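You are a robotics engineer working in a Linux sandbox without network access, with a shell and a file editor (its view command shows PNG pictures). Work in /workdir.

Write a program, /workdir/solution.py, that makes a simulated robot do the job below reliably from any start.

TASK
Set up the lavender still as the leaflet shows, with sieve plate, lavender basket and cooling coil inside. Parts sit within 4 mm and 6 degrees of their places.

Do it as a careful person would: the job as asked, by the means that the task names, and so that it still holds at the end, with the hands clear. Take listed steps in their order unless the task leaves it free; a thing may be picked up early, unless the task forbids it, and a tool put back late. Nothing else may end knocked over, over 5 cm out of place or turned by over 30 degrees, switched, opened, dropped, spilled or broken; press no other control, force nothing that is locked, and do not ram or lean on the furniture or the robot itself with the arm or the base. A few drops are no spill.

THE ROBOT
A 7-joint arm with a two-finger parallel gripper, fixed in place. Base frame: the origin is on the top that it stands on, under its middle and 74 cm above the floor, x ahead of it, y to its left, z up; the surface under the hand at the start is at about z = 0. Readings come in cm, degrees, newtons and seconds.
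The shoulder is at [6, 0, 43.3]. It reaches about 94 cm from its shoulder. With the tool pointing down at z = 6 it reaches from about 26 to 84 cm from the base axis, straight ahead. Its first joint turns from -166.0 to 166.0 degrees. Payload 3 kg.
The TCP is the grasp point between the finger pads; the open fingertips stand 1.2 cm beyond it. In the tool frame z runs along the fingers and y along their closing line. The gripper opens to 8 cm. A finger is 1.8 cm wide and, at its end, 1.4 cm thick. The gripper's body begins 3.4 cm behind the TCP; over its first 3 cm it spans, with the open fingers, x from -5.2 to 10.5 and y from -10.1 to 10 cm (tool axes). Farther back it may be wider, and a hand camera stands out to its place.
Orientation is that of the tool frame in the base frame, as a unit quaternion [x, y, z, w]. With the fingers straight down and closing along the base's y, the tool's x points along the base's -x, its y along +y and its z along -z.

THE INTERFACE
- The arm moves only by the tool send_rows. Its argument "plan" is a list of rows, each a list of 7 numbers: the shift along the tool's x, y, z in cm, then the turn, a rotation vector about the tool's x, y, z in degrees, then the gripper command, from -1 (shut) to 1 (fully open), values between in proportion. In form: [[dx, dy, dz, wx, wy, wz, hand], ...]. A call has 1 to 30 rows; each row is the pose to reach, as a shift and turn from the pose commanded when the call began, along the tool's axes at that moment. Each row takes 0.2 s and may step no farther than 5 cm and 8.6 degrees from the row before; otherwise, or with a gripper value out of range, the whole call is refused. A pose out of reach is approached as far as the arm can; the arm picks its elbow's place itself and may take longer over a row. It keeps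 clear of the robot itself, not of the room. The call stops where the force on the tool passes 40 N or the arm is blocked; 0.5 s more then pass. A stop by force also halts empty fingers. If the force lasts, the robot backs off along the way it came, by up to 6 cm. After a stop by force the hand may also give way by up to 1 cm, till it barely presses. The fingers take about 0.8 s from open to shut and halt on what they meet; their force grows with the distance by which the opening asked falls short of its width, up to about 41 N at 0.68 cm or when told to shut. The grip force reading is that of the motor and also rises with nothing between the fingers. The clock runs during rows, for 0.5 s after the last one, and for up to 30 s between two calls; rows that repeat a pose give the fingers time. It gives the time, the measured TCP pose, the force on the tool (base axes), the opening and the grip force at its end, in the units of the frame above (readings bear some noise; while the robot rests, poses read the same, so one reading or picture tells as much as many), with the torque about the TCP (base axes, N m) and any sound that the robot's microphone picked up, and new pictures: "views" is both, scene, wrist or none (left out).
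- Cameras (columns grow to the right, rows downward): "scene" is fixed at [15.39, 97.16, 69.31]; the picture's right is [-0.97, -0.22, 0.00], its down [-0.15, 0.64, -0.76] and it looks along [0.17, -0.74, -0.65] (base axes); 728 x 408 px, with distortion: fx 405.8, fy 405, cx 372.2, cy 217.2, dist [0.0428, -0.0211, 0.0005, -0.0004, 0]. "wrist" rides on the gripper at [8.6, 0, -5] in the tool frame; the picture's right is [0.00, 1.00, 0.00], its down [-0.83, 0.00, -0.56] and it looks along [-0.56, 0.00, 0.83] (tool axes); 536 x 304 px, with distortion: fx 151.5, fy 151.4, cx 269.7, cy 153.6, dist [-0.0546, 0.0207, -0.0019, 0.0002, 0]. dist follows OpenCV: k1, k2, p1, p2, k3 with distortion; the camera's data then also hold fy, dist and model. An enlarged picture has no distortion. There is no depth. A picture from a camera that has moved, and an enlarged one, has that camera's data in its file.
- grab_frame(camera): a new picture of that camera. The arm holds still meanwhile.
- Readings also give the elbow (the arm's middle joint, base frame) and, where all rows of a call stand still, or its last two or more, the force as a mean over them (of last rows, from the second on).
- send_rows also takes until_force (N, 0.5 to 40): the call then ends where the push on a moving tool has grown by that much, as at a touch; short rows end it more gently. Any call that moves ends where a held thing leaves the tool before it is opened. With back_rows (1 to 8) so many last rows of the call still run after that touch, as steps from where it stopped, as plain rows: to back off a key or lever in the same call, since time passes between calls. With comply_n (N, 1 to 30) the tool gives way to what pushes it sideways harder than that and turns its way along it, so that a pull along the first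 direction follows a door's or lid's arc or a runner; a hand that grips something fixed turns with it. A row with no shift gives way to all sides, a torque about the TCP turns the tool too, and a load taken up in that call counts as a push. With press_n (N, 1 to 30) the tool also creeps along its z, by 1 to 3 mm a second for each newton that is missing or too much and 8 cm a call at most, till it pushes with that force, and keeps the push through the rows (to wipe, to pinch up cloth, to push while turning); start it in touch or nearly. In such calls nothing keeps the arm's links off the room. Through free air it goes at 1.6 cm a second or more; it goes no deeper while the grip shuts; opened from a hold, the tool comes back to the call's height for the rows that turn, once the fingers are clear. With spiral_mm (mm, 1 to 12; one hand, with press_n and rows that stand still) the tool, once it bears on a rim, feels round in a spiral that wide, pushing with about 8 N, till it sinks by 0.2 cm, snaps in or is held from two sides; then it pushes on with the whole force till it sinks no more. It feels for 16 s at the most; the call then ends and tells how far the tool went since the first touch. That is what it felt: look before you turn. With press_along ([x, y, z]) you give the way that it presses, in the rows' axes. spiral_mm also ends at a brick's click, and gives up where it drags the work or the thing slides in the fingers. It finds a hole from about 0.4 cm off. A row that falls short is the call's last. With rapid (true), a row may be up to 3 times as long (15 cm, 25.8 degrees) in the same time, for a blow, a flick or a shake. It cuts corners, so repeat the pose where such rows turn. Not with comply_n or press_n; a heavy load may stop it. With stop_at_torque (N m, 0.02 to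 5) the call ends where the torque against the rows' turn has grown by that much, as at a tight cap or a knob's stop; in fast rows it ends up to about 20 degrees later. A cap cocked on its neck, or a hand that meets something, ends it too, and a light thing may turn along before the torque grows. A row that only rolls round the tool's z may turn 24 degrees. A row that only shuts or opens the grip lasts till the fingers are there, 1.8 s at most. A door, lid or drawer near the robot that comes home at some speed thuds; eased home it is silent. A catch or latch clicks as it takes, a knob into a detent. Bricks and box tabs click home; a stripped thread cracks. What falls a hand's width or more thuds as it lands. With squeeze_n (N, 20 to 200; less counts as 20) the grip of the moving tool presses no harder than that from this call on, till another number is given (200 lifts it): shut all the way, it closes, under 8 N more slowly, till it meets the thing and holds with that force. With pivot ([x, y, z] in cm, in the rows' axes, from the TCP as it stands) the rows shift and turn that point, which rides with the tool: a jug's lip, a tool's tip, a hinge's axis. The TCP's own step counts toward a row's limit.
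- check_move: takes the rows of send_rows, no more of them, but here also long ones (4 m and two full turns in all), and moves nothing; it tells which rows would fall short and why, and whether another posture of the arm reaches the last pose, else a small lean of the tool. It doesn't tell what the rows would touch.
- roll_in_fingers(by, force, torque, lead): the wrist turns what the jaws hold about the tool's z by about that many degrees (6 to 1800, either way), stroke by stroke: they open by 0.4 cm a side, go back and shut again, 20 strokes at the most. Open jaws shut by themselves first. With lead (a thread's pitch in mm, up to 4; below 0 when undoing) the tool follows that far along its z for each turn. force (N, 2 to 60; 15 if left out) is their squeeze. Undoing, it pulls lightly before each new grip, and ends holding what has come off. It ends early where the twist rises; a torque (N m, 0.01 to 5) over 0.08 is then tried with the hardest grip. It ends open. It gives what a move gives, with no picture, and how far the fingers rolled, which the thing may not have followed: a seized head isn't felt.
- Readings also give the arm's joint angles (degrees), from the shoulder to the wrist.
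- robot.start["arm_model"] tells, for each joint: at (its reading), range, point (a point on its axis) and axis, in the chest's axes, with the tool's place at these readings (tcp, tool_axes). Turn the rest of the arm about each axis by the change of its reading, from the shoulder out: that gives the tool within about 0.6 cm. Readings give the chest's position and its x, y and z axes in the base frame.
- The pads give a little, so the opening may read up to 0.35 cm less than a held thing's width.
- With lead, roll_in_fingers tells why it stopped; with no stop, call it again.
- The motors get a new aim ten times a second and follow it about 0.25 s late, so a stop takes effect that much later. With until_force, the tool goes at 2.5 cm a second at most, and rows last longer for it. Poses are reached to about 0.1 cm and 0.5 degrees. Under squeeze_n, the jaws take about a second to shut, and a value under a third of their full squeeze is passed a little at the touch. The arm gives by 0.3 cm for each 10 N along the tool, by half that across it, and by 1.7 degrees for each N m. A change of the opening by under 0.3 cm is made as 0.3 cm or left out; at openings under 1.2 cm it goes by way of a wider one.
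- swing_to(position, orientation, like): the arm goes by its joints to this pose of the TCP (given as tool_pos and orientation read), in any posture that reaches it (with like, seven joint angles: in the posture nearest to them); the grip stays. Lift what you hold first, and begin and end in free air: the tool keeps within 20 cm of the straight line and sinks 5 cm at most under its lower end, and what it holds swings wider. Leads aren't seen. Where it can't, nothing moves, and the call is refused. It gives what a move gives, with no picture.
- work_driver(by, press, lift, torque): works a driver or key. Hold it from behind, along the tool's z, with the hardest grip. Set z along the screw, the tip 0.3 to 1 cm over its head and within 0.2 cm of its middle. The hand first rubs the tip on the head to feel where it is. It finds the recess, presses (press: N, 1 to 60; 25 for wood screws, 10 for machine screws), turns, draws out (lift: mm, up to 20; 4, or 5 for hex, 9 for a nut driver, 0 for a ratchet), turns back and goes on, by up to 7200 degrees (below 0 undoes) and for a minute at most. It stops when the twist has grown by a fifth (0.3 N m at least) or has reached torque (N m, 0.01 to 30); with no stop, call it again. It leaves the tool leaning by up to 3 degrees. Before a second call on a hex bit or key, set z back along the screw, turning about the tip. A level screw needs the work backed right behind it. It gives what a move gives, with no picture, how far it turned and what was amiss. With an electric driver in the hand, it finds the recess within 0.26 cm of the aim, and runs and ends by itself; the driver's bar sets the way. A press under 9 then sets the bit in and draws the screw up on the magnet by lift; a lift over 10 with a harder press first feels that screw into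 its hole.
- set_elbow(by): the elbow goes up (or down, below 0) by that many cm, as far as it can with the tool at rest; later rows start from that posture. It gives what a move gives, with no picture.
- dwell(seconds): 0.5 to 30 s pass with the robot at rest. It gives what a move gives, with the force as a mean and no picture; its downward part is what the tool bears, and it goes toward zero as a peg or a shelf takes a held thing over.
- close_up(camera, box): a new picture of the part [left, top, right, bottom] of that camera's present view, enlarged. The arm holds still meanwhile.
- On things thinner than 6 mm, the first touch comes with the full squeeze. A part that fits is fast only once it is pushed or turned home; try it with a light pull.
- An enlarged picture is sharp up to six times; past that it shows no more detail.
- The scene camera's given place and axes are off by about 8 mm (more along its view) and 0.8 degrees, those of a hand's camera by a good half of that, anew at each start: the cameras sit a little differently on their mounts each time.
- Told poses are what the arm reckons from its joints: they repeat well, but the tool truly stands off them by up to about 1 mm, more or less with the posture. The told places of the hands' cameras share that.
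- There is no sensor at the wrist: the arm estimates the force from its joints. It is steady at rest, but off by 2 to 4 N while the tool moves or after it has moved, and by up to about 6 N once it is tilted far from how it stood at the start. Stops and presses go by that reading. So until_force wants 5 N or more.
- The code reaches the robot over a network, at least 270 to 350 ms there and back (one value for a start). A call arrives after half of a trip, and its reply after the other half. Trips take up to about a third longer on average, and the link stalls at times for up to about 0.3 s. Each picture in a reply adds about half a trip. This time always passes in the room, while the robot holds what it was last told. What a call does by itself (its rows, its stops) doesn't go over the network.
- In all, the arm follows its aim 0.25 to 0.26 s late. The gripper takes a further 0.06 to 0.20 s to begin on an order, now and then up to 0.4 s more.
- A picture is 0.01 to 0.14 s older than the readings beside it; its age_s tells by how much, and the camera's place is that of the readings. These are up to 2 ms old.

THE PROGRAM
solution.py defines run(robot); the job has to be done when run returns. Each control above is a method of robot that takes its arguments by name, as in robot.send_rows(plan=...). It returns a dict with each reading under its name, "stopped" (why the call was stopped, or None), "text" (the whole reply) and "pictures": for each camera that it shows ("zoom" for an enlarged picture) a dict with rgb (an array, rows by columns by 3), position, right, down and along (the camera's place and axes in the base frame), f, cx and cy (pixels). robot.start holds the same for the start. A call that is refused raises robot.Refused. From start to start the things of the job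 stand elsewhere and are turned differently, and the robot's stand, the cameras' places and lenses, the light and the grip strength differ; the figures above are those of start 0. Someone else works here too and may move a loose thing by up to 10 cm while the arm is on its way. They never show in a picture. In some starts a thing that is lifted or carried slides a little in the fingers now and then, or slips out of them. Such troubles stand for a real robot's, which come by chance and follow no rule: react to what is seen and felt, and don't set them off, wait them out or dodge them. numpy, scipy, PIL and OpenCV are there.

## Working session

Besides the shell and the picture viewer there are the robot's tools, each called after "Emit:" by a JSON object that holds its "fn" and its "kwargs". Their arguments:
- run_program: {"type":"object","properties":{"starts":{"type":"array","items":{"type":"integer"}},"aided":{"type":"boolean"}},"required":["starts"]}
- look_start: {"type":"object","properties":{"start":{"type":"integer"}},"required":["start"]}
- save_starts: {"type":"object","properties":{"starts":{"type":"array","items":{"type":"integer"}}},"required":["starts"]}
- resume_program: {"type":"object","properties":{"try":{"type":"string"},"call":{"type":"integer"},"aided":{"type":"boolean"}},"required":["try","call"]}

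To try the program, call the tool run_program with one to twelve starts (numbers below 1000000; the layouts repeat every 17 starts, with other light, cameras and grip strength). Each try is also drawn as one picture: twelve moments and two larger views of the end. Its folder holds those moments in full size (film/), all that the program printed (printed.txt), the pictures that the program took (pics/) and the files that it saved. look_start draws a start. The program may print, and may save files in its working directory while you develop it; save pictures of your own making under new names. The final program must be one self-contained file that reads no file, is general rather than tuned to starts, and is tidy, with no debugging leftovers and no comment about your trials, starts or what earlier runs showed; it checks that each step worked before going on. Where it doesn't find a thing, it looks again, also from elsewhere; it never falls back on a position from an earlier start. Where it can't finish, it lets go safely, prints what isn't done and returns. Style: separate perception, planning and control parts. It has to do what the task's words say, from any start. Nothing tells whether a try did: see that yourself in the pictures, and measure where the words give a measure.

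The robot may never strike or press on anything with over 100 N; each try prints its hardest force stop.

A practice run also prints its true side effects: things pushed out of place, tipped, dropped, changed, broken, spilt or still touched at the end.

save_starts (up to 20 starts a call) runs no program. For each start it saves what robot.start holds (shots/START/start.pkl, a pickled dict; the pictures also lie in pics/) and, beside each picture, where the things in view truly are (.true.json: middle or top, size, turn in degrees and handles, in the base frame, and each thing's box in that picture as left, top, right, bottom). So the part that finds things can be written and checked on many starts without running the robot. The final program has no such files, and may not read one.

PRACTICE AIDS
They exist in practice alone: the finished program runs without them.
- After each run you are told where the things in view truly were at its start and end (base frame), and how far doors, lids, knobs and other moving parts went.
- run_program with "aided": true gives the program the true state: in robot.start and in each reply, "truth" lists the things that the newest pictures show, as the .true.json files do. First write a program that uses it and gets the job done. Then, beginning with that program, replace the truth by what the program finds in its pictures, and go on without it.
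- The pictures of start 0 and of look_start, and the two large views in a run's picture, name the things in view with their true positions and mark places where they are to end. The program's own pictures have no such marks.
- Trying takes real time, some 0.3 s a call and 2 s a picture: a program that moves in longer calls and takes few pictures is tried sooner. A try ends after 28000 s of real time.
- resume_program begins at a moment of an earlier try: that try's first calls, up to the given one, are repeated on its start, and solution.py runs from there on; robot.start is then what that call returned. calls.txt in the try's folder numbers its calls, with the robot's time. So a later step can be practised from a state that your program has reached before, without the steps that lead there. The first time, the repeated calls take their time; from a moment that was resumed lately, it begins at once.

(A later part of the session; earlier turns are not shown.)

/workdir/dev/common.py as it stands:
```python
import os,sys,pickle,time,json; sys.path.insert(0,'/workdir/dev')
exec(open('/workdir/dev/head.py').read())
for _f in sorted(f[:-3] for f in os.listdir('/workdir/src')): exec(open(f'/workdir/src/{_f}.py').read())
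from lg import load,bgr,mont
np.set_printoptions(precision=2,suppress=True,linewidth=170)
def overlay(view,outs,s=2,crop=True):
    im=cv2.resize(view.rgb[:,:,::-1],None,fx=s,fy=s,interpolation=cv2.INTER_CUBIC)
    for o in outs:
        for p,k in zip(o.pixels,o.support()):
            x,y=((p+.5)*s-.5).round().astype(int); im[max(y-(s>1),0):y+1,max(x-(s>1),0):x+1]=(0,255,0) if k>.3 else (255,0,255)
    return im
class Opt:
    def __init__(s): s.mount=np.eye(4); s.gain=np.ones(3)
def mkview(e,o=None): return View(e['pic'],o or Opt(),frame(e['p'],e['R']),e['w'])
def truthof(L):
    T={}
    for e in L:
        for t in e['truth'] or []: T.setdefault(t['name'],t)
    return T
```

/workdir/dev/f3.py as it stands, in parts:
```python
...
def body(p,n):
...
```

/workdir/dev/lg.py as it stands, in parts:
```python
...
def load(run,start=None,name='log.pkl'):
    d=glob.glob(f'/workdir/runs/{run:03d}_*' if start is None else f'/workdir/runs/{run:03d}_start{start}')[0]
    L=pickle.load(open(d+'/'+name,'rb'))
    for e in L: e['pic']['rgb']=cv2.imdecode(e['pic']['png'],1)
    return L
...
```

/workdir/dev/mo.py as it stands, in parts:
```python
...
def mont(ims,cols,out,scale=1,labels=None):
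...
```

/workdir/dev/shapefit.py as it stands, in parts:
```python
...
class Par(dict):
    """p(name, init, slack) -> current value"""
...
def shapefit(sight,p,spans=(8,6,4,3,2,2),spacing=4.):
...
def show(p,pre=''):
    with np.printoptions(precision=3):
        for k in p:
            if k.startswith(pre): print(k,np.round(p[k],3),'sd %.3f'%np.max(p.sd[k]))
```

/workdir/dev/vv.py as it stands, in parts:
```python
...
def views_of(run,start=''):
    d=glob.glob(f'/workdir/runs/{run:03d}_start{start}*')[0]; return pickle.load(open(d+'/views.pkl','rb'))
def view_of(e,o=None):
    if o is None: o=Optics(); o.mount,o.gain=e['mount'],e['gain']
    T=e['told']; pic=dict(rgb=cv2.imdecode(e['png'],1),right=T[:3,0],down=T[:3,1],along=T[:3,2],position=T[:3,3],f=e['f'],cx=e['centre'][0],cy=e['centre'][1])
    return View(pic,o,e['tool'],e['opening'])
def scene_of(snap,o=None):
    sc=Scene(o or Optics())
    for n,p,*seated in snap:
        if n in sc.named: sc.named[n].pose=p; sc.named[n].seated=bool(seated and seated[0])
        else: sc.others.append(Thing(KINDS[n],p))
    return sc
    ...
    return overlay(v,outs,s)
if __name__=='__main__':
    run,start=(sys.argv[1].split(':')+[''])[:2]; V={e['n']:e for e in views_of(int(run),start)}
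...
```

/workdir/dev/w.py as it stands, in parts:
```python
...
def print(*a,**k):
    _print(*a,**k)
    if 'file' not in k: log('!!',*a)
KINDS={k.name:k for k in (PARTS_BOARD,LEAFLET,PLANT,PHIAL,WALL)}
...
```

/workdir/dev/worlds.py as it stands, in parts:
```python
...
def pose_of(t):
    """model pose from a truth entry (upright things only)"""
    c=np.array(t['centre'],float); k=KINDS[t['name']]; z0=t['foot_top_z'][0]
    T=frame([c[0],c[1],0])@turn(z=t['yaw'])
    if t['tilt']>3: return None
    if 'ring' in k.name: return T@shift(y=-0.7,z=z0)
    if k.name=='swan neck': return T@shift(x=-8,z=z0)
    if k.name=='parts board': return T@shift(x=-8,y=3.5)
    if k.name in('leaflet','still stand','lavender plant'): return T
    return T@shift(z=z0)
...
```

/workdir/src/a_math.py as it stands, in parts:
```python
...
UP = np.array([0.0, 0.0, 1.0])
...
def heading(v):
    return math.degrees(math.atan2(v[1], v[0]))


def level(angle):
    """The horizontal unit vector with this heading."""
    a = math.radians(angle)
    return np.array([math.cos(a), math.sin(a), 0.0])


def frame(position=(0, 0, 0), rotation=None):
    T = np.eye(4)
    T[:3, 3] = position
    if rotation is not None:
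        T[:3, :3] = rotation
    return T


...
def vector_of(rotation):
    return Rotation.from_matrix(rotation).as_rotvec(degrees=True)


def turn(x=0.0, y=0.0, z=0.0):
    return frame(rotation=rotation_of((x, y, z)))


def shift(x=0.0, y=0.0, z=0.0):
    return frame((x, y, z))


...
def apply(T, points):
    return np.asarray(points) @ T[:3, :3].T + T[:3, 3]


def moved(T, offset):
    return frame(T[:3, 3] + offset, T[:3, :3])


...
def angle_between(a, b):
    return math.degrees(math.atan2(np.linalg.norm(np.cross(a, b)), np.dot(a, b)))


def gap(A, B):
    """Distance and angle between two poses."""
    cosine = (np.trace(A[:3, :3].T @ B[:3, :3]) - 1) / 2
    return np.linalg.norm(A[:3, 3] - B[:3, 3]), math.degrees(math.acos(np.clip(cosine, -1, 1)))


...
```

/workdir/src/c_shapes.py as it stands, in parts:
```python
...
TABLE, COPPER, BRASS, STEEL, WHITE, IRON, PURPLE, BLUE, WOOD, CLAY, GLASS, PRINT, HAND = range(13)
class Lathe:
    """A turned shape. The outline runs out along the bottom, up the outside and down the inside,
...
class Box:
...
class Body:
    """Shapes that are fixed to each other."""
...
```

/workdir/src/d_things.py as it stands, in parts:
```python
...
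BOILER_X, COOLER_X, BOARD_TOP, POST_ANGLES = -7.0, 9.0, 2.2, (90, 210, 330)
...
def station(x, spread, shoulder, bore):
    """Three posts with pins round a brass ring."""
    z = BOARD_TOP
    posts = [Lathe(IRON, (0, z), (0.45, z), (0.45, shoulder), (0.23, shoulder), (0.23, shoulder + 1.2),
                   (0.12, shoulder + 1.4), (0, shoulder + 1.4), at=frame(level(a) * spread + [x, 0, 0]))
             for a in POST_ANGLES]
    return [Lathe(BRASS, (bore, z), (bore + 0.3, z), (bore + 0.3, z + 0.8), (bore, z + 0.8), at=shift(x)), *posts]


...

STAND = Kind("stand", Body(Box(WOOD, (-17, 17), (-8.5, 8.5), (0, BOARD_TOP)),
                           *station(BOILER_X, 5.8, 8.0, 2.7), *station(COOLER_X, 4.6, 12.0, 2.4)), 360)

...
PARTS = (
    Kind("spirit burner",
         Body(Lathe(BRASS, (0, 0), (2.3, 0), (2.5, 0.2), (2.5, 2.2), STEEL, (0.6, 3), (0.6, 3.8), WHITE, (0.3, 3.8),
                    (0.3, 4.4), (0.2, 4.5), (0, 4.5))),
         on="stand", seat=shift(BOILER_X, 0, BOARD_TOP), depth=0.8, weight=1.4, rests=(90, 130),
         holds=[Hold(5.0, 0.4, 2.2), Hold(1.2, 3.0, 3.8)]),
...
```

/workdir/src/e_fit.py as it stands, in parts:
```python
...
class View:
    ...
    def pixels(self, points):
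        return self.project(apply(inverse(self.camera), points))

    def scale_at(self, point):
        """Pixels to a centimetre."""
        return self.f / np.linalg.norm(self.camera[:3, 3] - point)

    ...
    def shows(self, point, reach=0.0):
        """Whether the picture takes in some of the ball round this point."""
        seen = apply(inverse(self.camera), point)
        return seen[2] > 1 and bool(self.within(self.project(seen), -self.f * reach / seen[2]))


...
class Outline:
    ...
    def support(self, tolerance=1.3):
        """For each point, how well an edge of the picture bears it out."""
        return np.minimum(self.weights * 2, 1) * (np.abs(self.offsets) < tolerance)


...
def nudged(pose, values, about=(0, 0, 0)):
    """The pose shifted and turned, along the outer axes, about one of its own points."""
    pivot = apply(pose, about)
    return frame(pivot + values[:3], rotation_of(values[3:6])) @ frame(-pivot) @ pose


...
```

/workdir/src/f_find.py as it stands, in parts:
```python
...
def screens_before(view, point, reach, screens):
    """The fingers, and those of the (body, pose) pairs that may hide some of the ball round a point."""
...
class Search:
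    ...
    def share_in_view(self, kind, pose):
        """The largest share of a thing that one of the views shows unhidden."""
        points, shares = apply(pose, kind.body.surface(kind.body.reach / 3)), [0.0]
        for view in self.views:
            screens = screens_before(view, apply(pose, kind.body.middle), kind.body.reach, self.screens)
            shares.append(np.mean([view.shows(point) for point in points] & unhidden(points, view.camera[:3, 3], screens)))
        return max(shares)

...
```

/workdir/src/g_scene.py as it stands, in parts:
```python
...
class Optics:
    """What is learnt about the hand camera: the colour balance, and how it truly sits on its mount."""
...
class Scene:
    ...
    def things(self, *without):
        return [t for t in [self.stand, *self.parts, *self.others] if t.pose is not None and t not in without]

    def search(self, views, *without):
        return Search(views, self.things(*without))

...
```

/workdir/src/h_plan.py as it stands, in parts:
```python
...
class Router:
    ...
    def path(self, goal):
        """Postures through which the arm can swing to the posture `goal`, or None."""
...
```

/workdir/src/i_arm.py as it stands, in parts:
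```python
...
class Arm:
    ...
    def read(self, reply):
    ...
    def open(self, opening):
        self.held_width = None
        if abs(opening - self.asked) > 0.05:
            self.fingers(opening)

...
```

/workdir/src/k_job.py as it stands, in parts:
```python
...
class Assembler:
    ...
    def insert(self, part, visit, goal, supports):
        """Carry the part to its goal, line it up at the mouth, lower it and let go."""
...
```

```bash
cd /workdir; grep -vE '^ *[0-9]+ +[0-9]+s      ' runs/020_start4/log.txt | cut -c1-175 | awk '/===== spirit/,/===== boiler/'; grep -E 'sits|SITS' runs/020_start*/log.txt | cut -c1-175
```

```text
  41   72s ===== spirit burner
  41   73s  plan spirit burner c2.9(1.1 0.4) grasp [0.   0.   4.38] w 1.2 tilts 0 0 open 3.2 2.4 depth 0.0 0.8 1s
  45   77s     refit large ring s0.59 err[-0.9   0.35  0.  ] tilt 0.0/0 yaw-0.1
  45   77s     refit lavender basket s0.51 err[ 0.02 -0.02 -0.05] tilt 0.0/0
  46   78s     refit spirit burner s0.62 err[-0.02 -0.08 -0.05] tilt 0.0/0
  49   81s     refit spirit burner s0.42 err[-0.12 -0.11 -0.05] tilt 0.0/0
  57   90s   held [27, 66, 66] shift [-0.15 -0.06  0.38] [0. 0. 0.] err[-0.02 -0.02  0.31] tilt 0.2/0  w1.12 F [ 0.  -1.1 -0.9]
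  57   90s  insert spirit burner c0.6 [47.97 -7.05  2.2 ] tilt 0 [ -17.   23.    5.  149.  -13.    9. -139.]
  61   96s     refit stand s0.45 err[ 0.07 -0.    0.  ] tilt 0.0/0 yaw0.2
  61   96s   held [20, 65, 65, 45, 45] shift [-0.23  0.02  0.31] [0. 0. 0.] err[0.05 0.02 0.32] tilt 0.1/0 toseat [0.11 0.04 5.76] 0.1 w1.12 F [ 1.7 -0.7  0.8]
  68  102s     refit stand s0.13 err[ 0.07 -0.    0.  ] tilt 0.0/0 yaw0.2
  68  102s   held [44, 66, 65, 12, 9] shift [-0.25  0.01  0.41] [ 0. -0.  0.] err[0.14 0.02 0.36] tilt 0.3/0 toseat [0.   0.04 1.61] 0.3 w1.12 F [-1.   1.6  0.9]
  69  104s   stop send_rows stopped in row 8: touch; t [0.1, -0.6, 2.5] [47.78, -6.88, 6.54]
  70  105s     refit stand s0.20 err[ 0.05 -0.    0.  ] tilt 0.0/0 yaw0.1
  70  105s   held [61, 63, 62, 20, 11] shift [-0.25  0.01  0.41] [ 0. -0.  0.] err[ 0.07 -0.04  0.32] tilt 0.2/0 toseat [ 0.04 -0.02  0.37] 0.2 w1.12 F [ 0.1 -0.6  2.5]
  74  109s     refit stand s0.53 err[ 0.07 -0.02  0.  ] tilt 0.0/0 yaw0.2
  74  109s   NOT SITS [52, 46, 69] err[ 0.11 -0.09  0.29] tilt 0.7/0 rel [ 0.07 -0.07  0.35]
  74  109s     refit stand s0.00 err[ 0.07 -0.02  0.  ] tilt 0.0/0 yaw0.2
  74  109s   NOT SITS [0, 0, 0] err[ 0.11 -0.09  0.29] tilt 0.7/0 rel [ 0.07 -0.07  0.35]
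  74  109s !! spirit burner: it has not stayed in its seat
  74  109s  FIND spirit burner
  84  120s     refit cooling coil s0.69 err[ 0.04 -0.29  0.  ] tilt 0.0/0
  84  120s     refit thermometer s0.70 err[ 0.03 -0.17  0.  ] tilt 0.0/0
  84  120s     refit oil phial s0.64 err[ 0.25 -0.07  0.  ] tilt 0.0/0
  84  120s     refit oil phial s0.61 err[-0.77  5.4   0.  ] tilt 0.0/0
  84  120s     refit oil phial s0.59 err[ 0.2  -0.06  0.  ] tilt 0.0/0
  84  126s   FOLLOW spirit burner True [48.   -7.08  4.61] err[ 0.13 -0.06  0.08] tilt 1.9/0 6s
  84  127s  plan spirit burner c2.1(0.3 0.3) grasp [0.   0.   4.38] w 1.2 tilts 2 0 open 3.2 2.4 depth 0.8 0.8 1s
  87  132s     refit oil phial s0.49 err[ 1.25 -5.57  0.  ] tilt 0.0/0
  87  132s     refit oil phial s0.53 err[0.48 0.21 0.  ] tilt 0.0/0
  87  132s     refit oil phial s0.54 err[ 0.43 -0.    0.  ] tilt 0.0/0
  88  132s     refit spirit burner s0.60 err[0.13 0.07 0.08] tilt 1.9/0
  91  134s     refit spirit burner s0.54 err[0.16 0.11 0.08] tilt 1.9/0
  99  142s   held [33, 55, 64] shift [-0.04  0.13  0.22] [ 1.2 -0.8 -0. ] err[0.16 0.05 0.31] tilt 0.1/0  w1.08 F [ 0.2  0.1 -0.4]
  99  142s  insert spirit burner c0.0 [47.94 -7.03  2.2 ] tilt 1 [ -9.  22.  -0. 149.   0.   9. -89.]
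 101  144s     refit stand s0.47 err[0.1  0.02 0.  ] tilt 0.1/0 yaw0.2
 101  144s   held [65, 68, 68, 46, 29] shift [-0.04  0.13  0.22] [ 1.2 -0.8 -0. ] err[ 0.13 -0.01  0.25] tilt 1.3/2 toseat [ 0.02 -0.11  6.01] 1.3 w1.08 F [ 0.9 -0.5  1.7]
 108  151s     refit stand s0.35 err[0.1  0.02 0.  ] tilt 0.1/0 yaw0.2
 108  151s   held [56, 56, 53, 35, 14] shift [-0.04  0.13  0.22] [ 1.2 -0.8 -0. ] err[0.19 0.04 0.28] tilt 0.3/1 toseat [ 0.02 -0.07  1.51] 0.2 w1.08 F [1.  0.2 0.7]
 109  153s   stop send_rows stopped in row 7: touch; t [-1.1, 0.6, 1.6] [47.93, -6.96, 6.68]
 110  154s     refit stand s0.47 err[ 0.08 -0.01  0.  ] tilt 0.2/0 yaw0.2
 110  154s   held [38, 39, 38, 46, 46] shift [-0.04  0.13  0.22] [ 1.2 -0.8 -0. ] err[0.16 0.07 0.27] tilt 0.3/0 toseat [ 0.1  -0.01  0.29] 0.1 w1.08 F [-1.1  0.6  1.6]
 114  159s     refit stand s0.52 err[0.1  0.02 0.  ] tilt 0.2/0 yaw0.1
 114  159s   sits [51, 51, 66] err[ 0.19  0.15 -0.02] tilt 0.2/0 rel [0.1  0.05 0.  ]
 114  159s ===== large ring
 114  159s  plan large ring c4.1(2.3 0.2) grasp [-1.11 -4.46  1.38] w 1.2000000000000002 tilts 0 0 open 3.2 2.4000000000000004 depth 0.0 1.4 0s
 118  162s     refit lavender basket s0.57 err[-0.04  0.12 -0.05] tilt 0.0/0
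 119  163s     refit large ring s0.36 err[-1.17  0.53  0.  ] tilt 0.0/0 yaw-0.1
 122  167s     refit large ring s0.34 err[-1.11  0.63  0.  ] tilt 0.0/0 yaw0.2
 128  171s !! large ring: the fingers did not get hold of it
 130  175s  plan large ring c4.5(2.6 0.3) grasp [-1.11 -4.46  1.38] w 1.2000000000000002 tilts 0 0 open 3.2 2.4000000000000004 depth 0.0 1.4 0s
 133  179s     refit boiler s0.52 err[ 0.41 -0.2   0.  ] tilt 0.0/0
 133  179s     refit lavender basket s0.51 err[-0.02 -0.02 -0.05] tilt 0.0/0
 134  180s     refit large ring s0.03 err[-3.51  5.43  0.  ] tilt 0.0/0 yaw0.2
 134  181s   FOLLOW large ring True [24.8 13.5  0.5] err[-1.   0.3  0. ] tilt 0.0/0 yaw-0.1 1s
 134  181s  plan large ring c5.5(3.7 0.3) grasp [ 0.   -4.6   1.38] w 1.2000000000000002 tilts 0 0 open 3.2 2.4000000000000004 depth 0.0 1.4 0s
 138  185s     refit lavender basket s0.61 err[-0.07  0.27 -0.05] tilt 0.0/0
 139  186s     refit large ring s0.40 err[-1.22  0.5   0.  ] tilt 0.0/0 yaw0.1
 142  190s     refit large ring s0.34 err[-1.19  0.51 -0.  ] tilt 0.0/0 yaw-0.0
 150  203s   held [12, 41, 40] shift [-0.09  0.06  0.34] [ 0.  0. -0.] err[-0.94 -0.68  0.36] tilt 0.3/0 yaw-0.1  w1.26 F [-0.2  0.3 -1.7]
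 150  203s  insert large ring c1.0 [47.97 -7.    8.03] tilt 0 [ -8.  14.  -3. 157.   5.   9.  54.]
 154  211s     refit stand s0.40 err[ 0.11 -0.07  0.  ] tilt 0.2/0 yaw0.3
 154  211s   held [22, 47, 47, 39, 39] shift [ 0.16 -0.    0.31] [ 0.  0. -0.] err[ 1.34 -0.3   0.31] tilt 0.2/0 yaw-0.0 toseat [ 0.02 -0.05  5.68] 0.5 w1.26 F [ 1.1  1.1 -2. 
 161  219s     refit stand s0.26 err[ 0.14 -0.07  0.  ] tilt 0.2/0 yaw0.3
 161  219s   held [35, 44, 45, 26, 0] shift [ 0.1  -0.03  0.29] [ 0.  0. -0.] err[ 1.33 -0.31  0.35] tilt 0.4/1 yaw0.4 toseat [-0.01  0.04  2.12] 0.3 w1.26 F [ 0.2 -0.5 -1.4]
 162  222s   stop send_rows stopped in row 10: touch;  [0.6, -1.9, 0.0] [43.58, -8.5, 9.4]
 163  223s     refit stand s0.12 err[ 0.14 -0.07  0.  ] tilt 0.2/0 yaw0.3
 163  223s   held [44, 44, 45, 12, 7] shift [ 0.1  -0.03  0.29] [ 0.  0. -0.] err[ 1.33 -0.25  0.32] tilt 0.2/0 yaw0.2 toseat [-0.02  0.01  0.29] 0.1 w1.26 F [ 0.6 -1.9  0. ]
 167  228s     refit stand s0.33 err[ 0.11 -0.11  0.  ] tilt 0.2/0 yaw0.4
 167  228s   sits [11, 31, 55] err[ 1.34 -0.27  0.32] tilt 0.2/0 yaw-0.1 rel [0.01 0.01 0.29]
 167  228s ===== boiler
runs/020_start4/log.txt:  74  109s   NOT SITS [52, 46, 69] err[ 0.11 -0.09  0.29] tilt 0.7/0 rel [ 0.07 -0.07  0.35]
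runs/020_start4/log.txt:  74  109s   NOT SITS [0, 0, 0] err[ 0.11 -0.09  0.29] tilt 0.7/0 rel [ 0.07 -0.07  0.35]
runs/020_start4/log.txt: 114  159s   sits [51, 51, 66] err[ 0.19  0.15 -0.02] tilt 0.2/0 rel [0.1  0.05 0.  ]
runs/020_start4/log.txt: 167  228s   sits [11, 31, 55] err[ 1.34 -0.27  0.32] tilt 0.2/0 yaw-0.1 rel [0.01 0.01 0.29]
runs/020_start4/log.txt: 197  267s   sits [1, 68, 67] err[ 0.09 -0.08  0.32] tilt 0.2/0 rel [ 0.02 -0.01 -0.  ]
runs/020_start4/log.txt: 229  305s   sits [54, 42, 50] err[ 0.16 -0.13  0.32] tilt 0.2/0 rel [-0.02 -0.06  0.  ]
runs/020_start4/log.txt: 261  343s   sits [57, 46, 57] err[0.14 0.02 0.32] tilt 0.2/0 rel [-0.02  0.03 -0.  ]
runs/020_start4/log.txt: 298  382s   sits [54, 53, 54] err[ 0.14 -0.01  0.32] tilt 0.2/0 rel [ 0.06 -0.09 -0.  ]
runs/020_start4/log.txt: 330  419s   sits [5, 70, 71] err[ 0.1  -0.    0.37] tilt 0.2/0 rel [ 0.01  0.09 -0.  ]
runs/020_start4/log.txt: 365  476s   sits [30, 35, 35] err[ 0.3  -0.17 -0.03] tilt 0.2/0 rel [ 0.15 -0.04  0.  ]
runs/020_start4/log.txt: 405  536s   NOT SITS [4, 43, 67] err[ 0.11 -0.03  0.35] tilt 0.5/0 rel [ 0.09 -0.07  0.37]
runs/020_start4/log.txt: 405  536s   NOT SITS [0, 0, 0] err[ 0.11 -0.03  0.35] tilt 0.5/0 rel [ 0.09 -0.07  0.37]
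runs/020_start4/log.txt: 457  603s   NOT SITS [10, 34, 58] err[ 0.13 -0.05  0.33] tilt 0.2/0 rel [ 0.11 -0.07  0.36]
runs/020_start4/log.txt: 457  603s   NOT SITS [0, 0, 0] err[ 0.13 -0.05  0.33] tilt 0.2/0 rel [ 0.11 -0.07  0.36]
runs/020_start4/log.txt: 499  671s   sits [5, 53, 61] err[-0.08 -0.03 -0.02] tilt 0.2/0 rel [-0.25 -0.07  0.  ]
runs/020_start7/log.txt:  66  114s   sits [28, 46, 64] err[-0.2   0.24  0.27] tilt 0.1/0 rel [-0.02 -0.    0.31]
runs/020_start7/log.txt: 101  162s   sits [26, 38, 38] err[-1.16 -0.84  0.25] tilt 0.4/0 yaw0.1 rel [-0.01  0.    0.23]
runs/020_start7/log.txt: 132  207s   sits [1, 58, 59] err[0.03 0.27 0.25] tilt 0.4/0 rel [-0.08 -0.   -0.  ]
runs/020_start7/log.txt: 251  349s   sits [47, 48, 16] err[0.19 0.2  0.25] tilt 0.4/0 rel [ 0.03 -0.03 -0.  ]
runs/020_start7/log.txt: 285  390s   sits [9, 54, 62] err[0.13 0.27 0.26] tilt 0.4/0 rel [ 0.05  0.05 -0.  ]
runs/020_start7/log.txt: 326  445s   sits [52, 28, 8] err[-0.06  0.31  0.25] tilt 0.4/0 rel [-0.23 -0.03 -0.  ]
runs/020_start7/log.txt: 361  489s   NOT SITS [8, 65, 68] err[-0.04  0.29  0.3 ] tilt 0.4/0 rel [0.37 0.03 0.  ]
runs/020_start7/log.txt: 361  489s   NOT SITS [0, 0, 0] err[-0.04  0.29  0.3 ] tilt 0.4/0 rel [0.37 0.03 0.  ]
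```

```bash
cd /workdir/dev && cat > /tmp/a.py <<'E'
import sys; sys.path.insert(0,'/workdir/dev')
from vv import *
V=views_of(20,4)
print([(e['n'],round(e['f'])) for e in V][:36])
D={e['n']:e for e in V}
ns=[e['n'] for e in V if 28<e['n']<42][-4:]
mont([cv2.imdecode(D[n]['png'],1)[:,:,::-1] for n in ns+[61,74]],2,'/workdir/v/a.png',1,ns+[61,74])
E
OMP_NUM_THREADS=1 python3 /tmp/a.py
```

```text
[(4, 293), (5, 292), (7, 293), (9, 293), (10, 292), (12, 293), (14, 293), (15, 292), (17, 293), (19, 293), (20, 292), (22, 293), (24, 293), (25, 292), (27, 293), (29, 293), (30, 292), (34, 231), (37, 244), (39, 238), (41, 317), (45, 147), (46, 391), (49, 265), (57, 222), (61, 255), (68, 223), (70, 215), (74, 299), (79, 262), (81, 262), (84, 262), (87, 147), (88, 328), (91, 274), (99, 222)]
```

View /workdir/v/a.png

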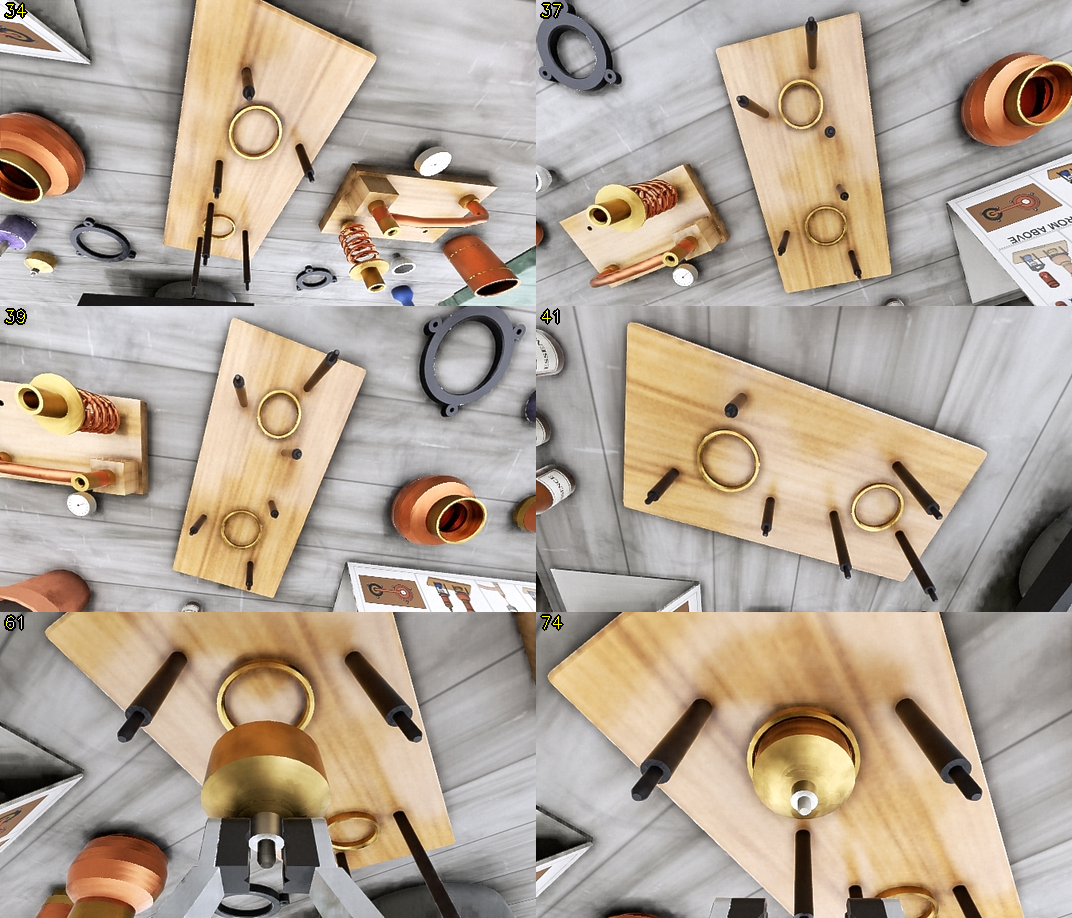

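```bash
cd /workdir/dev && cat > s1.py <<'E'
from vv import *
exec(open('/workdir/dev/shapefit.py').read().split('\n',1)[1])
RUNS=[(16,10),(17,10),(18,4),(18,7),(19,4),(19,7),(20,4),(20,7)]
D=[]
for r,s in RUNS:
    V=views_of(r,s); first=next(e['n'] for e in V if e.get('held')); 
    sc=scene_of(next(e for e in V if e['n']==first)['before']); mount=V[-1]['mount']; gain=V[-1]['gain']
    tr=next(t for e in V for t in e['truth'] if t['name']=='still stand'); P=pose_of(tr)
    o=Optics(); o.mount,o.gain=mount,gain; vs=[]
    for e in V:
        if e['n']>first+22: break
        v=view_of(e,o); sc=scene_of(e['after'] if e['n']>=first-10 else next(e for e in V if e['n']>=first-12)['before'])
        if v.shows(sc.stand.middle,6): vs.append((v,screens_before(v,sc.stand.middle,20,sc.search([v],sc.stand).screens)))
    D.append((r,s,mount,P,vs)); print(r,s,len(vs))
def stand(p):
    sh=[Box(WOOD,(-p('a',17),p('a')),(-p('b',8.5),p('b')),(0,p('edge',2.0)))]
    for k,(x,spread,shoulder,bore) in enumerate(((-7,5.8,8.0,2.7),(9,4.6,12.0,2.4))):
        x=p('x%d'%k,x,.05); z=2.2; R=p('R',.45); r=p('r',.23); sp=p('sp%d'%k,spread); b=p('bore%d'%k,bore); w=p('w%d'%k,.3); h=p('h',.8); pin=p('pin',1.4,.03)
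        sh+=[Lathe(IRON,(0,z),(R,z),(R,shoulder),(r,shoulder),(r,shoulder+pin-p('ch',.2)),(p('rt',.12),shoulder+pin),(0,shoulder+pin),at=frame(level(a)*sp+[x,0,0])) for a in POST_ANGLES]
        sh+=[Lathe(BRASS,(b,z),(b+w,z),(b+w,z+h),(b,z+h),at=shift(x))]
    return Body(*sh)
def sight(p):
    B=stand(p); S=[]
    for r,s,mount,P,vs in D:
        m=mount@nudged(np.eye(4),p('m%d_%d'%(r,s),np.zeros(6),.5)); x=p('p%d_%d'%(r,s),np.zeros(3),[.1,.1,.5]); T=nudged(P,[x[0],x[1],0,0,0,x[2]])
        S+=[(v,v.told@m,B,T,scr) for v,scr in vs]
    return S
p=Par(); t=time.time(); O=shapefit(sight,p,(8,5,3,2,2),5.); show(p); print(time.time()-t)
M={(r,s):mount@nudged(np.eye(4),p['m%d_%d'%(r,s)]) for r,s,mount,P,vs in D}; pickle.dump(M,open('mounts.pkl','wb'))
for k,m in M.items(): print(k,m[:3,3],vector_of(m[:3,:3]))
n=len(D[0][4]); mont([overlay(o.view,[o],2) for o in O[-5:-1]],2,'/workdir/v/a.png',.9)
E
OMP_NUM_THREADS=1 timeout 560 python3 s1.py
```

```text
Traceback (most recent call last):
  File "/workdir/dev/s1.py", line 6, in <module>
    V=views_of(r,s); first=next(e['n'] for e in V if e.get('held'));
                           ~~~~^^^^^^^^^^^^^^^^^^^^^^^^^^^^^^^^^^^^
StopIteration
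```

```bash
cd /workdir/dev && sed -i 's/RUNS=\[(16,10),/RUNS=[/' s1.py && OMP_NUM_THREADS=1 timeout 560 python3 s1.py
```

```text
Traceback (most recent call last):
  File "/workdir/dev/s1.py", line 6, in <module>
    V=views_of(r,s); first=next(e['n'] for e in V if e.get('held'));
                           ~~~~^^^^^^^^^^^^^^^^^^^^^^^^^^^^^^^^^^^^
StopIteration
```

```bash
cd /workdir/dev && sed -i 's/RUNS=\[(17,10),/RUNS=[/' s1.py && OMP_NUM_THREADS=1 timeout 560 python3 s1.py
```

```text
18 4 14Traceback (most recent call last):
  File "/workdir/dev/s1.py", line 6, in <module>
    V=views_of(r,s); first=next(e['n'] for e in V if e.get('held'));
                           ~~~~^^^^^^^^^^^^^^^^^^^^^^^^^^^^^^^^^^^^
StopIteration
```

```bash
cd /workdir/dev && sed -i 's/(18,7),//' s1.py && OMP_NUM_THREADS=1 timeout 560 python3 s1.py
```

```text
18 4 14
19 4 14
19 7 14
20 4 15
20 7 7
a 16.937 sd 0.007
b 8.459 sd 0.004
edge 2.018 sd 0.007
x0 -6.996 sd 0.006
R 0.451 sd 0.001
r 0.223 sd 0.003
sp0 5.794 sd 0.003
bore0 2.72 sd 0.004
w0 0.275 sd 0.004
h 0.593 sd 0.007
pin 1.404 sd 0.006
ch 0.236 sd 0.026
rt 0.128 sd 0.005
x1 8.999 sd 0.007
sp1 4.602 sd 0.004
bore1 2.422 sd 0.006
w1 0.29 sd 0.008
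m18_4 [ 0.015 -0.177  0.2   -0.12  -0.007 -0.007] sd 0.026
p18_4 [ 0.063 -0.032  0.149] sd 0.037
m19_4 [ 0.022 -0.196  0.201 -0.14  -0.007 -0.029] sd 0.027
p19_4 [ 0.065 -0.027  0.166] sd 0.037
m19_7 [-0.048 -0.158  0.12  -0.11   0.106 -0.048] sd 0.029
p19_7 [-0.117  0.002 -0.117] sd 0.036
m20_4 [ 0.038 -0.235  0.278 -0.145 -0.043 -0.005] sd 0.028
p20_4 [ 0.067 -0.036  0.159] sd 0.038
m20_7 [-0.25  -0.164  0.287 -0.006  0.233  0.113] sd 0.066
p20_7 [-0.097  0.047  0.002] sd 0.087
9.445693492889404
(18, 4) [-0.15 -0.44  0.92] [ 0.11 -0.27 -0.1 ]
(19, 4) [-0.15 -0.45  0.92] [ 0.1  -0.27 -0.11]
(19, 7) [-0.12 -0.52  0.3 ] [-0.15 -0.16  0.19]
(20, 4) [-0.14 -0.42  0.92] [ 0.14 -0.31 -0.08]
(20, 7) [-0.09 -0.44  0.35] [ 0.03 -0.06  0.09]
```

```bash
cd /workdir && python3 - <<'E'
p='src/d_things.py'; s=open(p).read()
s=s.replace("""(0.23, shoulder), (0.23, shoulder + 1.2),
                   (0.12, shoulder + 1.4)""","""(0.22, shoulder), (0.22, shoulder + 1.17),
                   (0.13, shoulder + 1.4)""")
s=s.replace("(bore + 0.3, z), (bore + 0.3, z + 0.8), (bore, z + 0.8)","(bore + 0.28, z), (bore + 0.28, z + 0.6), (bore, z + 0.6)")
s=s.replace("Box(WOOD, (-17, 17), (-8.5, 8.5), (0, BOARD_TOP))","Box(WOOD, (-16.94, 16.94), (-8.46, 8.46), (0, BOARD_TOP - 0.18))")
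s=s.replace("5.8, 8.0, 2.7)","5.8, 8.0, 2.72)").replace("4.6, 12.0, 2.4)","4.6, 12.0, 2.42)")
s=s.replace("BOARD_TOP), depth=0.8","BOARD_TOP), depth=0.7")
open(p,'w').write(s)
E
cd dev && cat > s2.py <<'E'
"""s2.py name.. : refine a part's lathe outline from run views"""
from vv import *
exec(open('/workdir/dev/shapefit.py').read().split('\n',1)[1])
_i=Lathe.__init__
def _init(s,*o,**k): _i(s,*o,**k); s.outline=o
Lathe.__init__=_init
exec(open('/workdir/src/d_things.py').read())
KINDS.update({k.name:k for k in (STAND,*PARTS)})
M=pickle.load(open('/workdir/dev/mounts.pkl','rb'))
RUNS=eval(os.environ.get('RUNS','[(19,4),(19,7),(20,4),(20,7)]'))
ALL={rs:views_of(*rs) for rs in RUNS}
def data(name):
    D=[]; kind=KINDS[name]
    for rs,V in ALL.items():
        o=Optics(); o.mount,o.gain=M.get(rs,V[-1]['mount']),V[-1]['gain']; seen=[]
        for e in V:
            tr=[t for t in e['truth'] if t['name']==name]; sc=scene_of(e['after']); t=sc.named[name]
            if not tr or t.pose is None or e['n']<42: continue
            tr=tr[0]; v=view_of(e,o); pose=t.pose.copy(); held=e.get('held')==name
            if not v.shows(t.middle) or v.scale_at(t.middle)<11: continue
            if any(gap(v.tool,a)[0]<1.0 and h==held for a,h in seen): continue
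            if abs(tr['tilt']-angle_between(pose[:3,2],UP))>2.5: continue
            P=apply(pose,kind.body.corners)
            if tr['tilt']<3:
                pose[2,3]+=tr['foot_top_z'][0]-P[:,2].min() if held else tr['foot_top_z'][0]-pose[2,3]
                if not held: pose=frame(pose[:3,3])@turn(z=heading(pose[:3,0]))
            if not kind.period:
                if np.linalg.norm(apply(pose,kind.body.middle)-tr['centre'])>0.8: continue
                pose=moved(pose,(np.array(tr['centre'])-apply(pose,kind.body.middle))*[1,1,tr['tilt']>=3])
            for u in sc.things(t):
                tu=[x for x in e['truth'] if x['name']==u.name and x['tilt']<2]
                if tu and u.kind.on: u.pose[2,3]=tu[0]['foot_top_z'][0]
            s=sc.search([v],t)
            if s.share_in_view(kind,pose)<0.3: continue
            seen.append((v.tool,held))
            D.append((v,pose,screens_before(v,t.middle,kind.body.reach,s.screens),held or tr['tilt']>=3,(rs,e['n'])))
    return D[::max(1,len(D)//26)]
def body_of(kind,p):
    sh=[]; top=kind.body.bounds[1][2]
    for i,s in enumerate(kind.body.shapes):
        if not s.rims: sh.append(s); continue
        i=min(i,1) if 'ring' in kind.name else i
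        o=[(x[0] and p('%d r%.2f'%(i,x[0]),x[0],.08), x[1] if x[1]==0 or abs(x[1]-top)<1e-6 else p('%d z%.2f'%(i,x[1]),x[1],.12)) if isinstance(x,tuple) else x for x in s.outline]
        sh.append(Lathe(*o,at=s.at))
    return Body(*sh)
if __name__=='__main__':
  for name in sys.argv[1:]:
    kind=next(k for k in PARTS if name in k.name); D=data(kind.name)
    def sight(p):
        B=body_of(kind,p); S=[]
        for k,(v,pose,scr,free,_) in enumerate(D):
            if free: x=p('P%d'%k,np.zeros(5+bool(kind.period)),[.15,.15,.04,.7,.7,1][:5+bool(kind.period)]); x=[*x,0][:6]
            else: x=p('P%d'%k,np.zeros(2+bool(kind.period)),[.15,.15,1][:2+bool(kind.period)]); x=[x[0],x[1],0,0,0,[*x,0][2]]
            S.append((v,v.camera,B,nudged(pose,np.array(x),kind.body.middle),scr))
        return S
    p=Par(); O=shapefit(sight,p,(6,4,3,2,2),4.)
    print('==',kind.name,len(D),'views; support %.2f'%np.mean(np.concatenate([o.support() for o in O])),'dz held',np.round([p['P%d'%k][2] for k,d in enumerate(D) if d[3]],2))
    print('  ','; '.join('%s>%.2f(%.0f)'%(k.replace('0 ',''),p[k],100*p.sd[k]) for k in p if k[0]!='P' and p.sd[k]<.06))
    O=sorted(O,key=lambda o:-len(o.points))[:6]; ims=[]
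    for o in O:
        im=overlay(o.view,[o],2); c=(o.pixels.min(0)+o.pixels.max(0)).astype(int); x,y=np.clip(c-[200,170],0,[im.shape[1]-400,im.shape[0]-340]); ims.append(im[y:y+340,x:x+400])
    mont(ims,3,'/workdir/v/%s.png'%name.split()[-1],1)
E
OMP_NUM_THREADS=1 timeout 570 python3 s2.py burner large boiler sieve column basket dome flask funnel small
```

```text
== spirit burner 33 views; support 0.92 dz held [ 0.01  0.    0.02 -0.01 -0.   -0.03  0.02 -0.    0.01  0.01  0.01 -0.    0.01 -0.    0.01  0.   -0.01]
   r2.50>2.50(0); z0.20>0.19(2); z2.20>2.18(1); r0.60>0.60(1); z3.00>3.01(2); z3.80>3.81(1); r0.30>0.29(1); z4.40>4.37(2); r0.20>0.21(1)
== large ring 32 views; support 0.88 dz held [-0.01  0.02  0.01 -0.02 -0.02  0.02  0.01  0.02 -0.   -0.04  0.07 -0.03  0.05 -0.02  0.01  0.  ]
   r4.00>4.00(0); r5.20>5.19(0); r4.20>4.11(0); z0.80>0.87(0); 1 r0.75>0.73(0); 1 r0.25>0.27(1)
== boiler 27 views; support 0.88 dz held [ 0.02 -0.01  0.    0.01  0.05 -0.01  0.04  0.05]
   r3.55>3.56(5); z0.80>0.95(4); r4.68>4.70(2); r5.00>4.99(1); z2.20>2.14(4); z3.40>3.35(2); r4.30>4.28(2); z4.80>4.82(3); r2.90>2.89(0); z5.80>5.82(1); z6.20>6.20(1); r2.68>2.68(0); r2.60>2.59(0); z7.68>7.67(0); r2.00>1.97(0); r3.00>3.08(5); z4.00>4.07(6)
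== sieve plate 35 views; support 0.79 dz held [-0.    0.01  0.08  0.02 -0.    0.03 -0.01  0.    0.01  0.01  0.01 -0.    0.    0.    0.    0.01  0.02  0.  ]
   r2.50>2.52(0); z0.18>0.06(1); r0.60>0.57(0); z2.30>2.38(1); r0.50>0.53(1)
== short column 38 views; support 0.81 dz held [-0.   -0.06 -0.04 -0.03  0.03 -0.02 -0.04  0.05  0.05  0.01  0.01 -0.03 -0.02 -0.05  0.01 -0.01]
   r2.30>2.20(1); r2.40>2.39(3); r2.53>2.52(3); z0.15>0.17(5); z1.00>1.14(2); r2.88>2.89(1); r2.87>2.83(1); z1.90>1.93(2); r2.85>2.84(0); r2.64>2.60(0); r2.56>2.57(1); z7.35>7.43(4); z2.30>2.22(2); r1.90>1.93(1); z2.00>2.21(3)
== lavender basket 29 views; support 0.77 dz held [-0.01 -0.02 -0.02  0.    0.02  0.04  0.02  0.03 -0.02  0.01 -0.01  0.03  0.01 -0.    0.   -0.02  0.01  0.  ]
   r2.22>2.33(1); z3.85>3.93(1); r2.35>2.34(0); z4.00>3.94(1); r2.24>2.34(0); r0.60>0.59(0); z7.00>6.95(2); r0.50>0.50(1)
== onion dome 22 views; support 0.94 dz held [ 0.03  0.04 -0.02 -0.01 -0.   -0.01  0.06  0.02 -0.01 -0.   -0.   -0.01]
   r2.48>2.47(5); r3.40>3.40(1); z1.90>1.91(3); r3.57>3.58(1); z2.65>2.64(3); z3.50>3.46(2); r1.09>1.10(0); z5.20>5.20(1); r0.82>0.83(0); r0.63>0.62(1); z6.78>6.79(1)
== blue flask 21 views; support 0.80 dz held [ 0.03  0.03 -0.01 -0.02  0.01  0.   -0.  ]
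   r2.00>1.95(3); r2.20>2.21(1); z0.20>0.34(2); z2.20>1.98(2); r1.15>1.15(1); z3.60>3.42(2); r0.90>0.89(1); r0.80>0.78(1); z5.05>5.07(1); z3.40>3.43(4)
== funnel 17 views; support 0.88 dz held [ 0.04  0.01  0.01 -0.01 -0.    0.02  0.01  0.01  0.03]
   r0.39>0.30(2); r0.63>0.61(4); r0.75>0.74(1); z0.12>0.12(3); z1.40>1.39(3); r1.20>1.19(3); r2.00>2.01(0); z2.60>2.59(1); r1.68>1.67(0); z2.65>2.61(1); z1.60>1.54(5)
== small ring 4 views; support 0.79 dz held [ 0.01  0.04 -0.01]
   r2.55>2.67(1); r4.00>3.99(1); r2.75>2.79(1); z0.80>0.87(1); 1 r0.75>0.73(1); 1 r0.25>0.26(2)
```

```bash
cd /workdir/v && python3 -c "
import cv2,numpy as np
ims=[cv2.imread(n+'.png')[:340] for n in ('basket','sieve','column','flask')]
cv2.imwrite('a.png',np.vstack(ims))"
```

```text
(no output)
```

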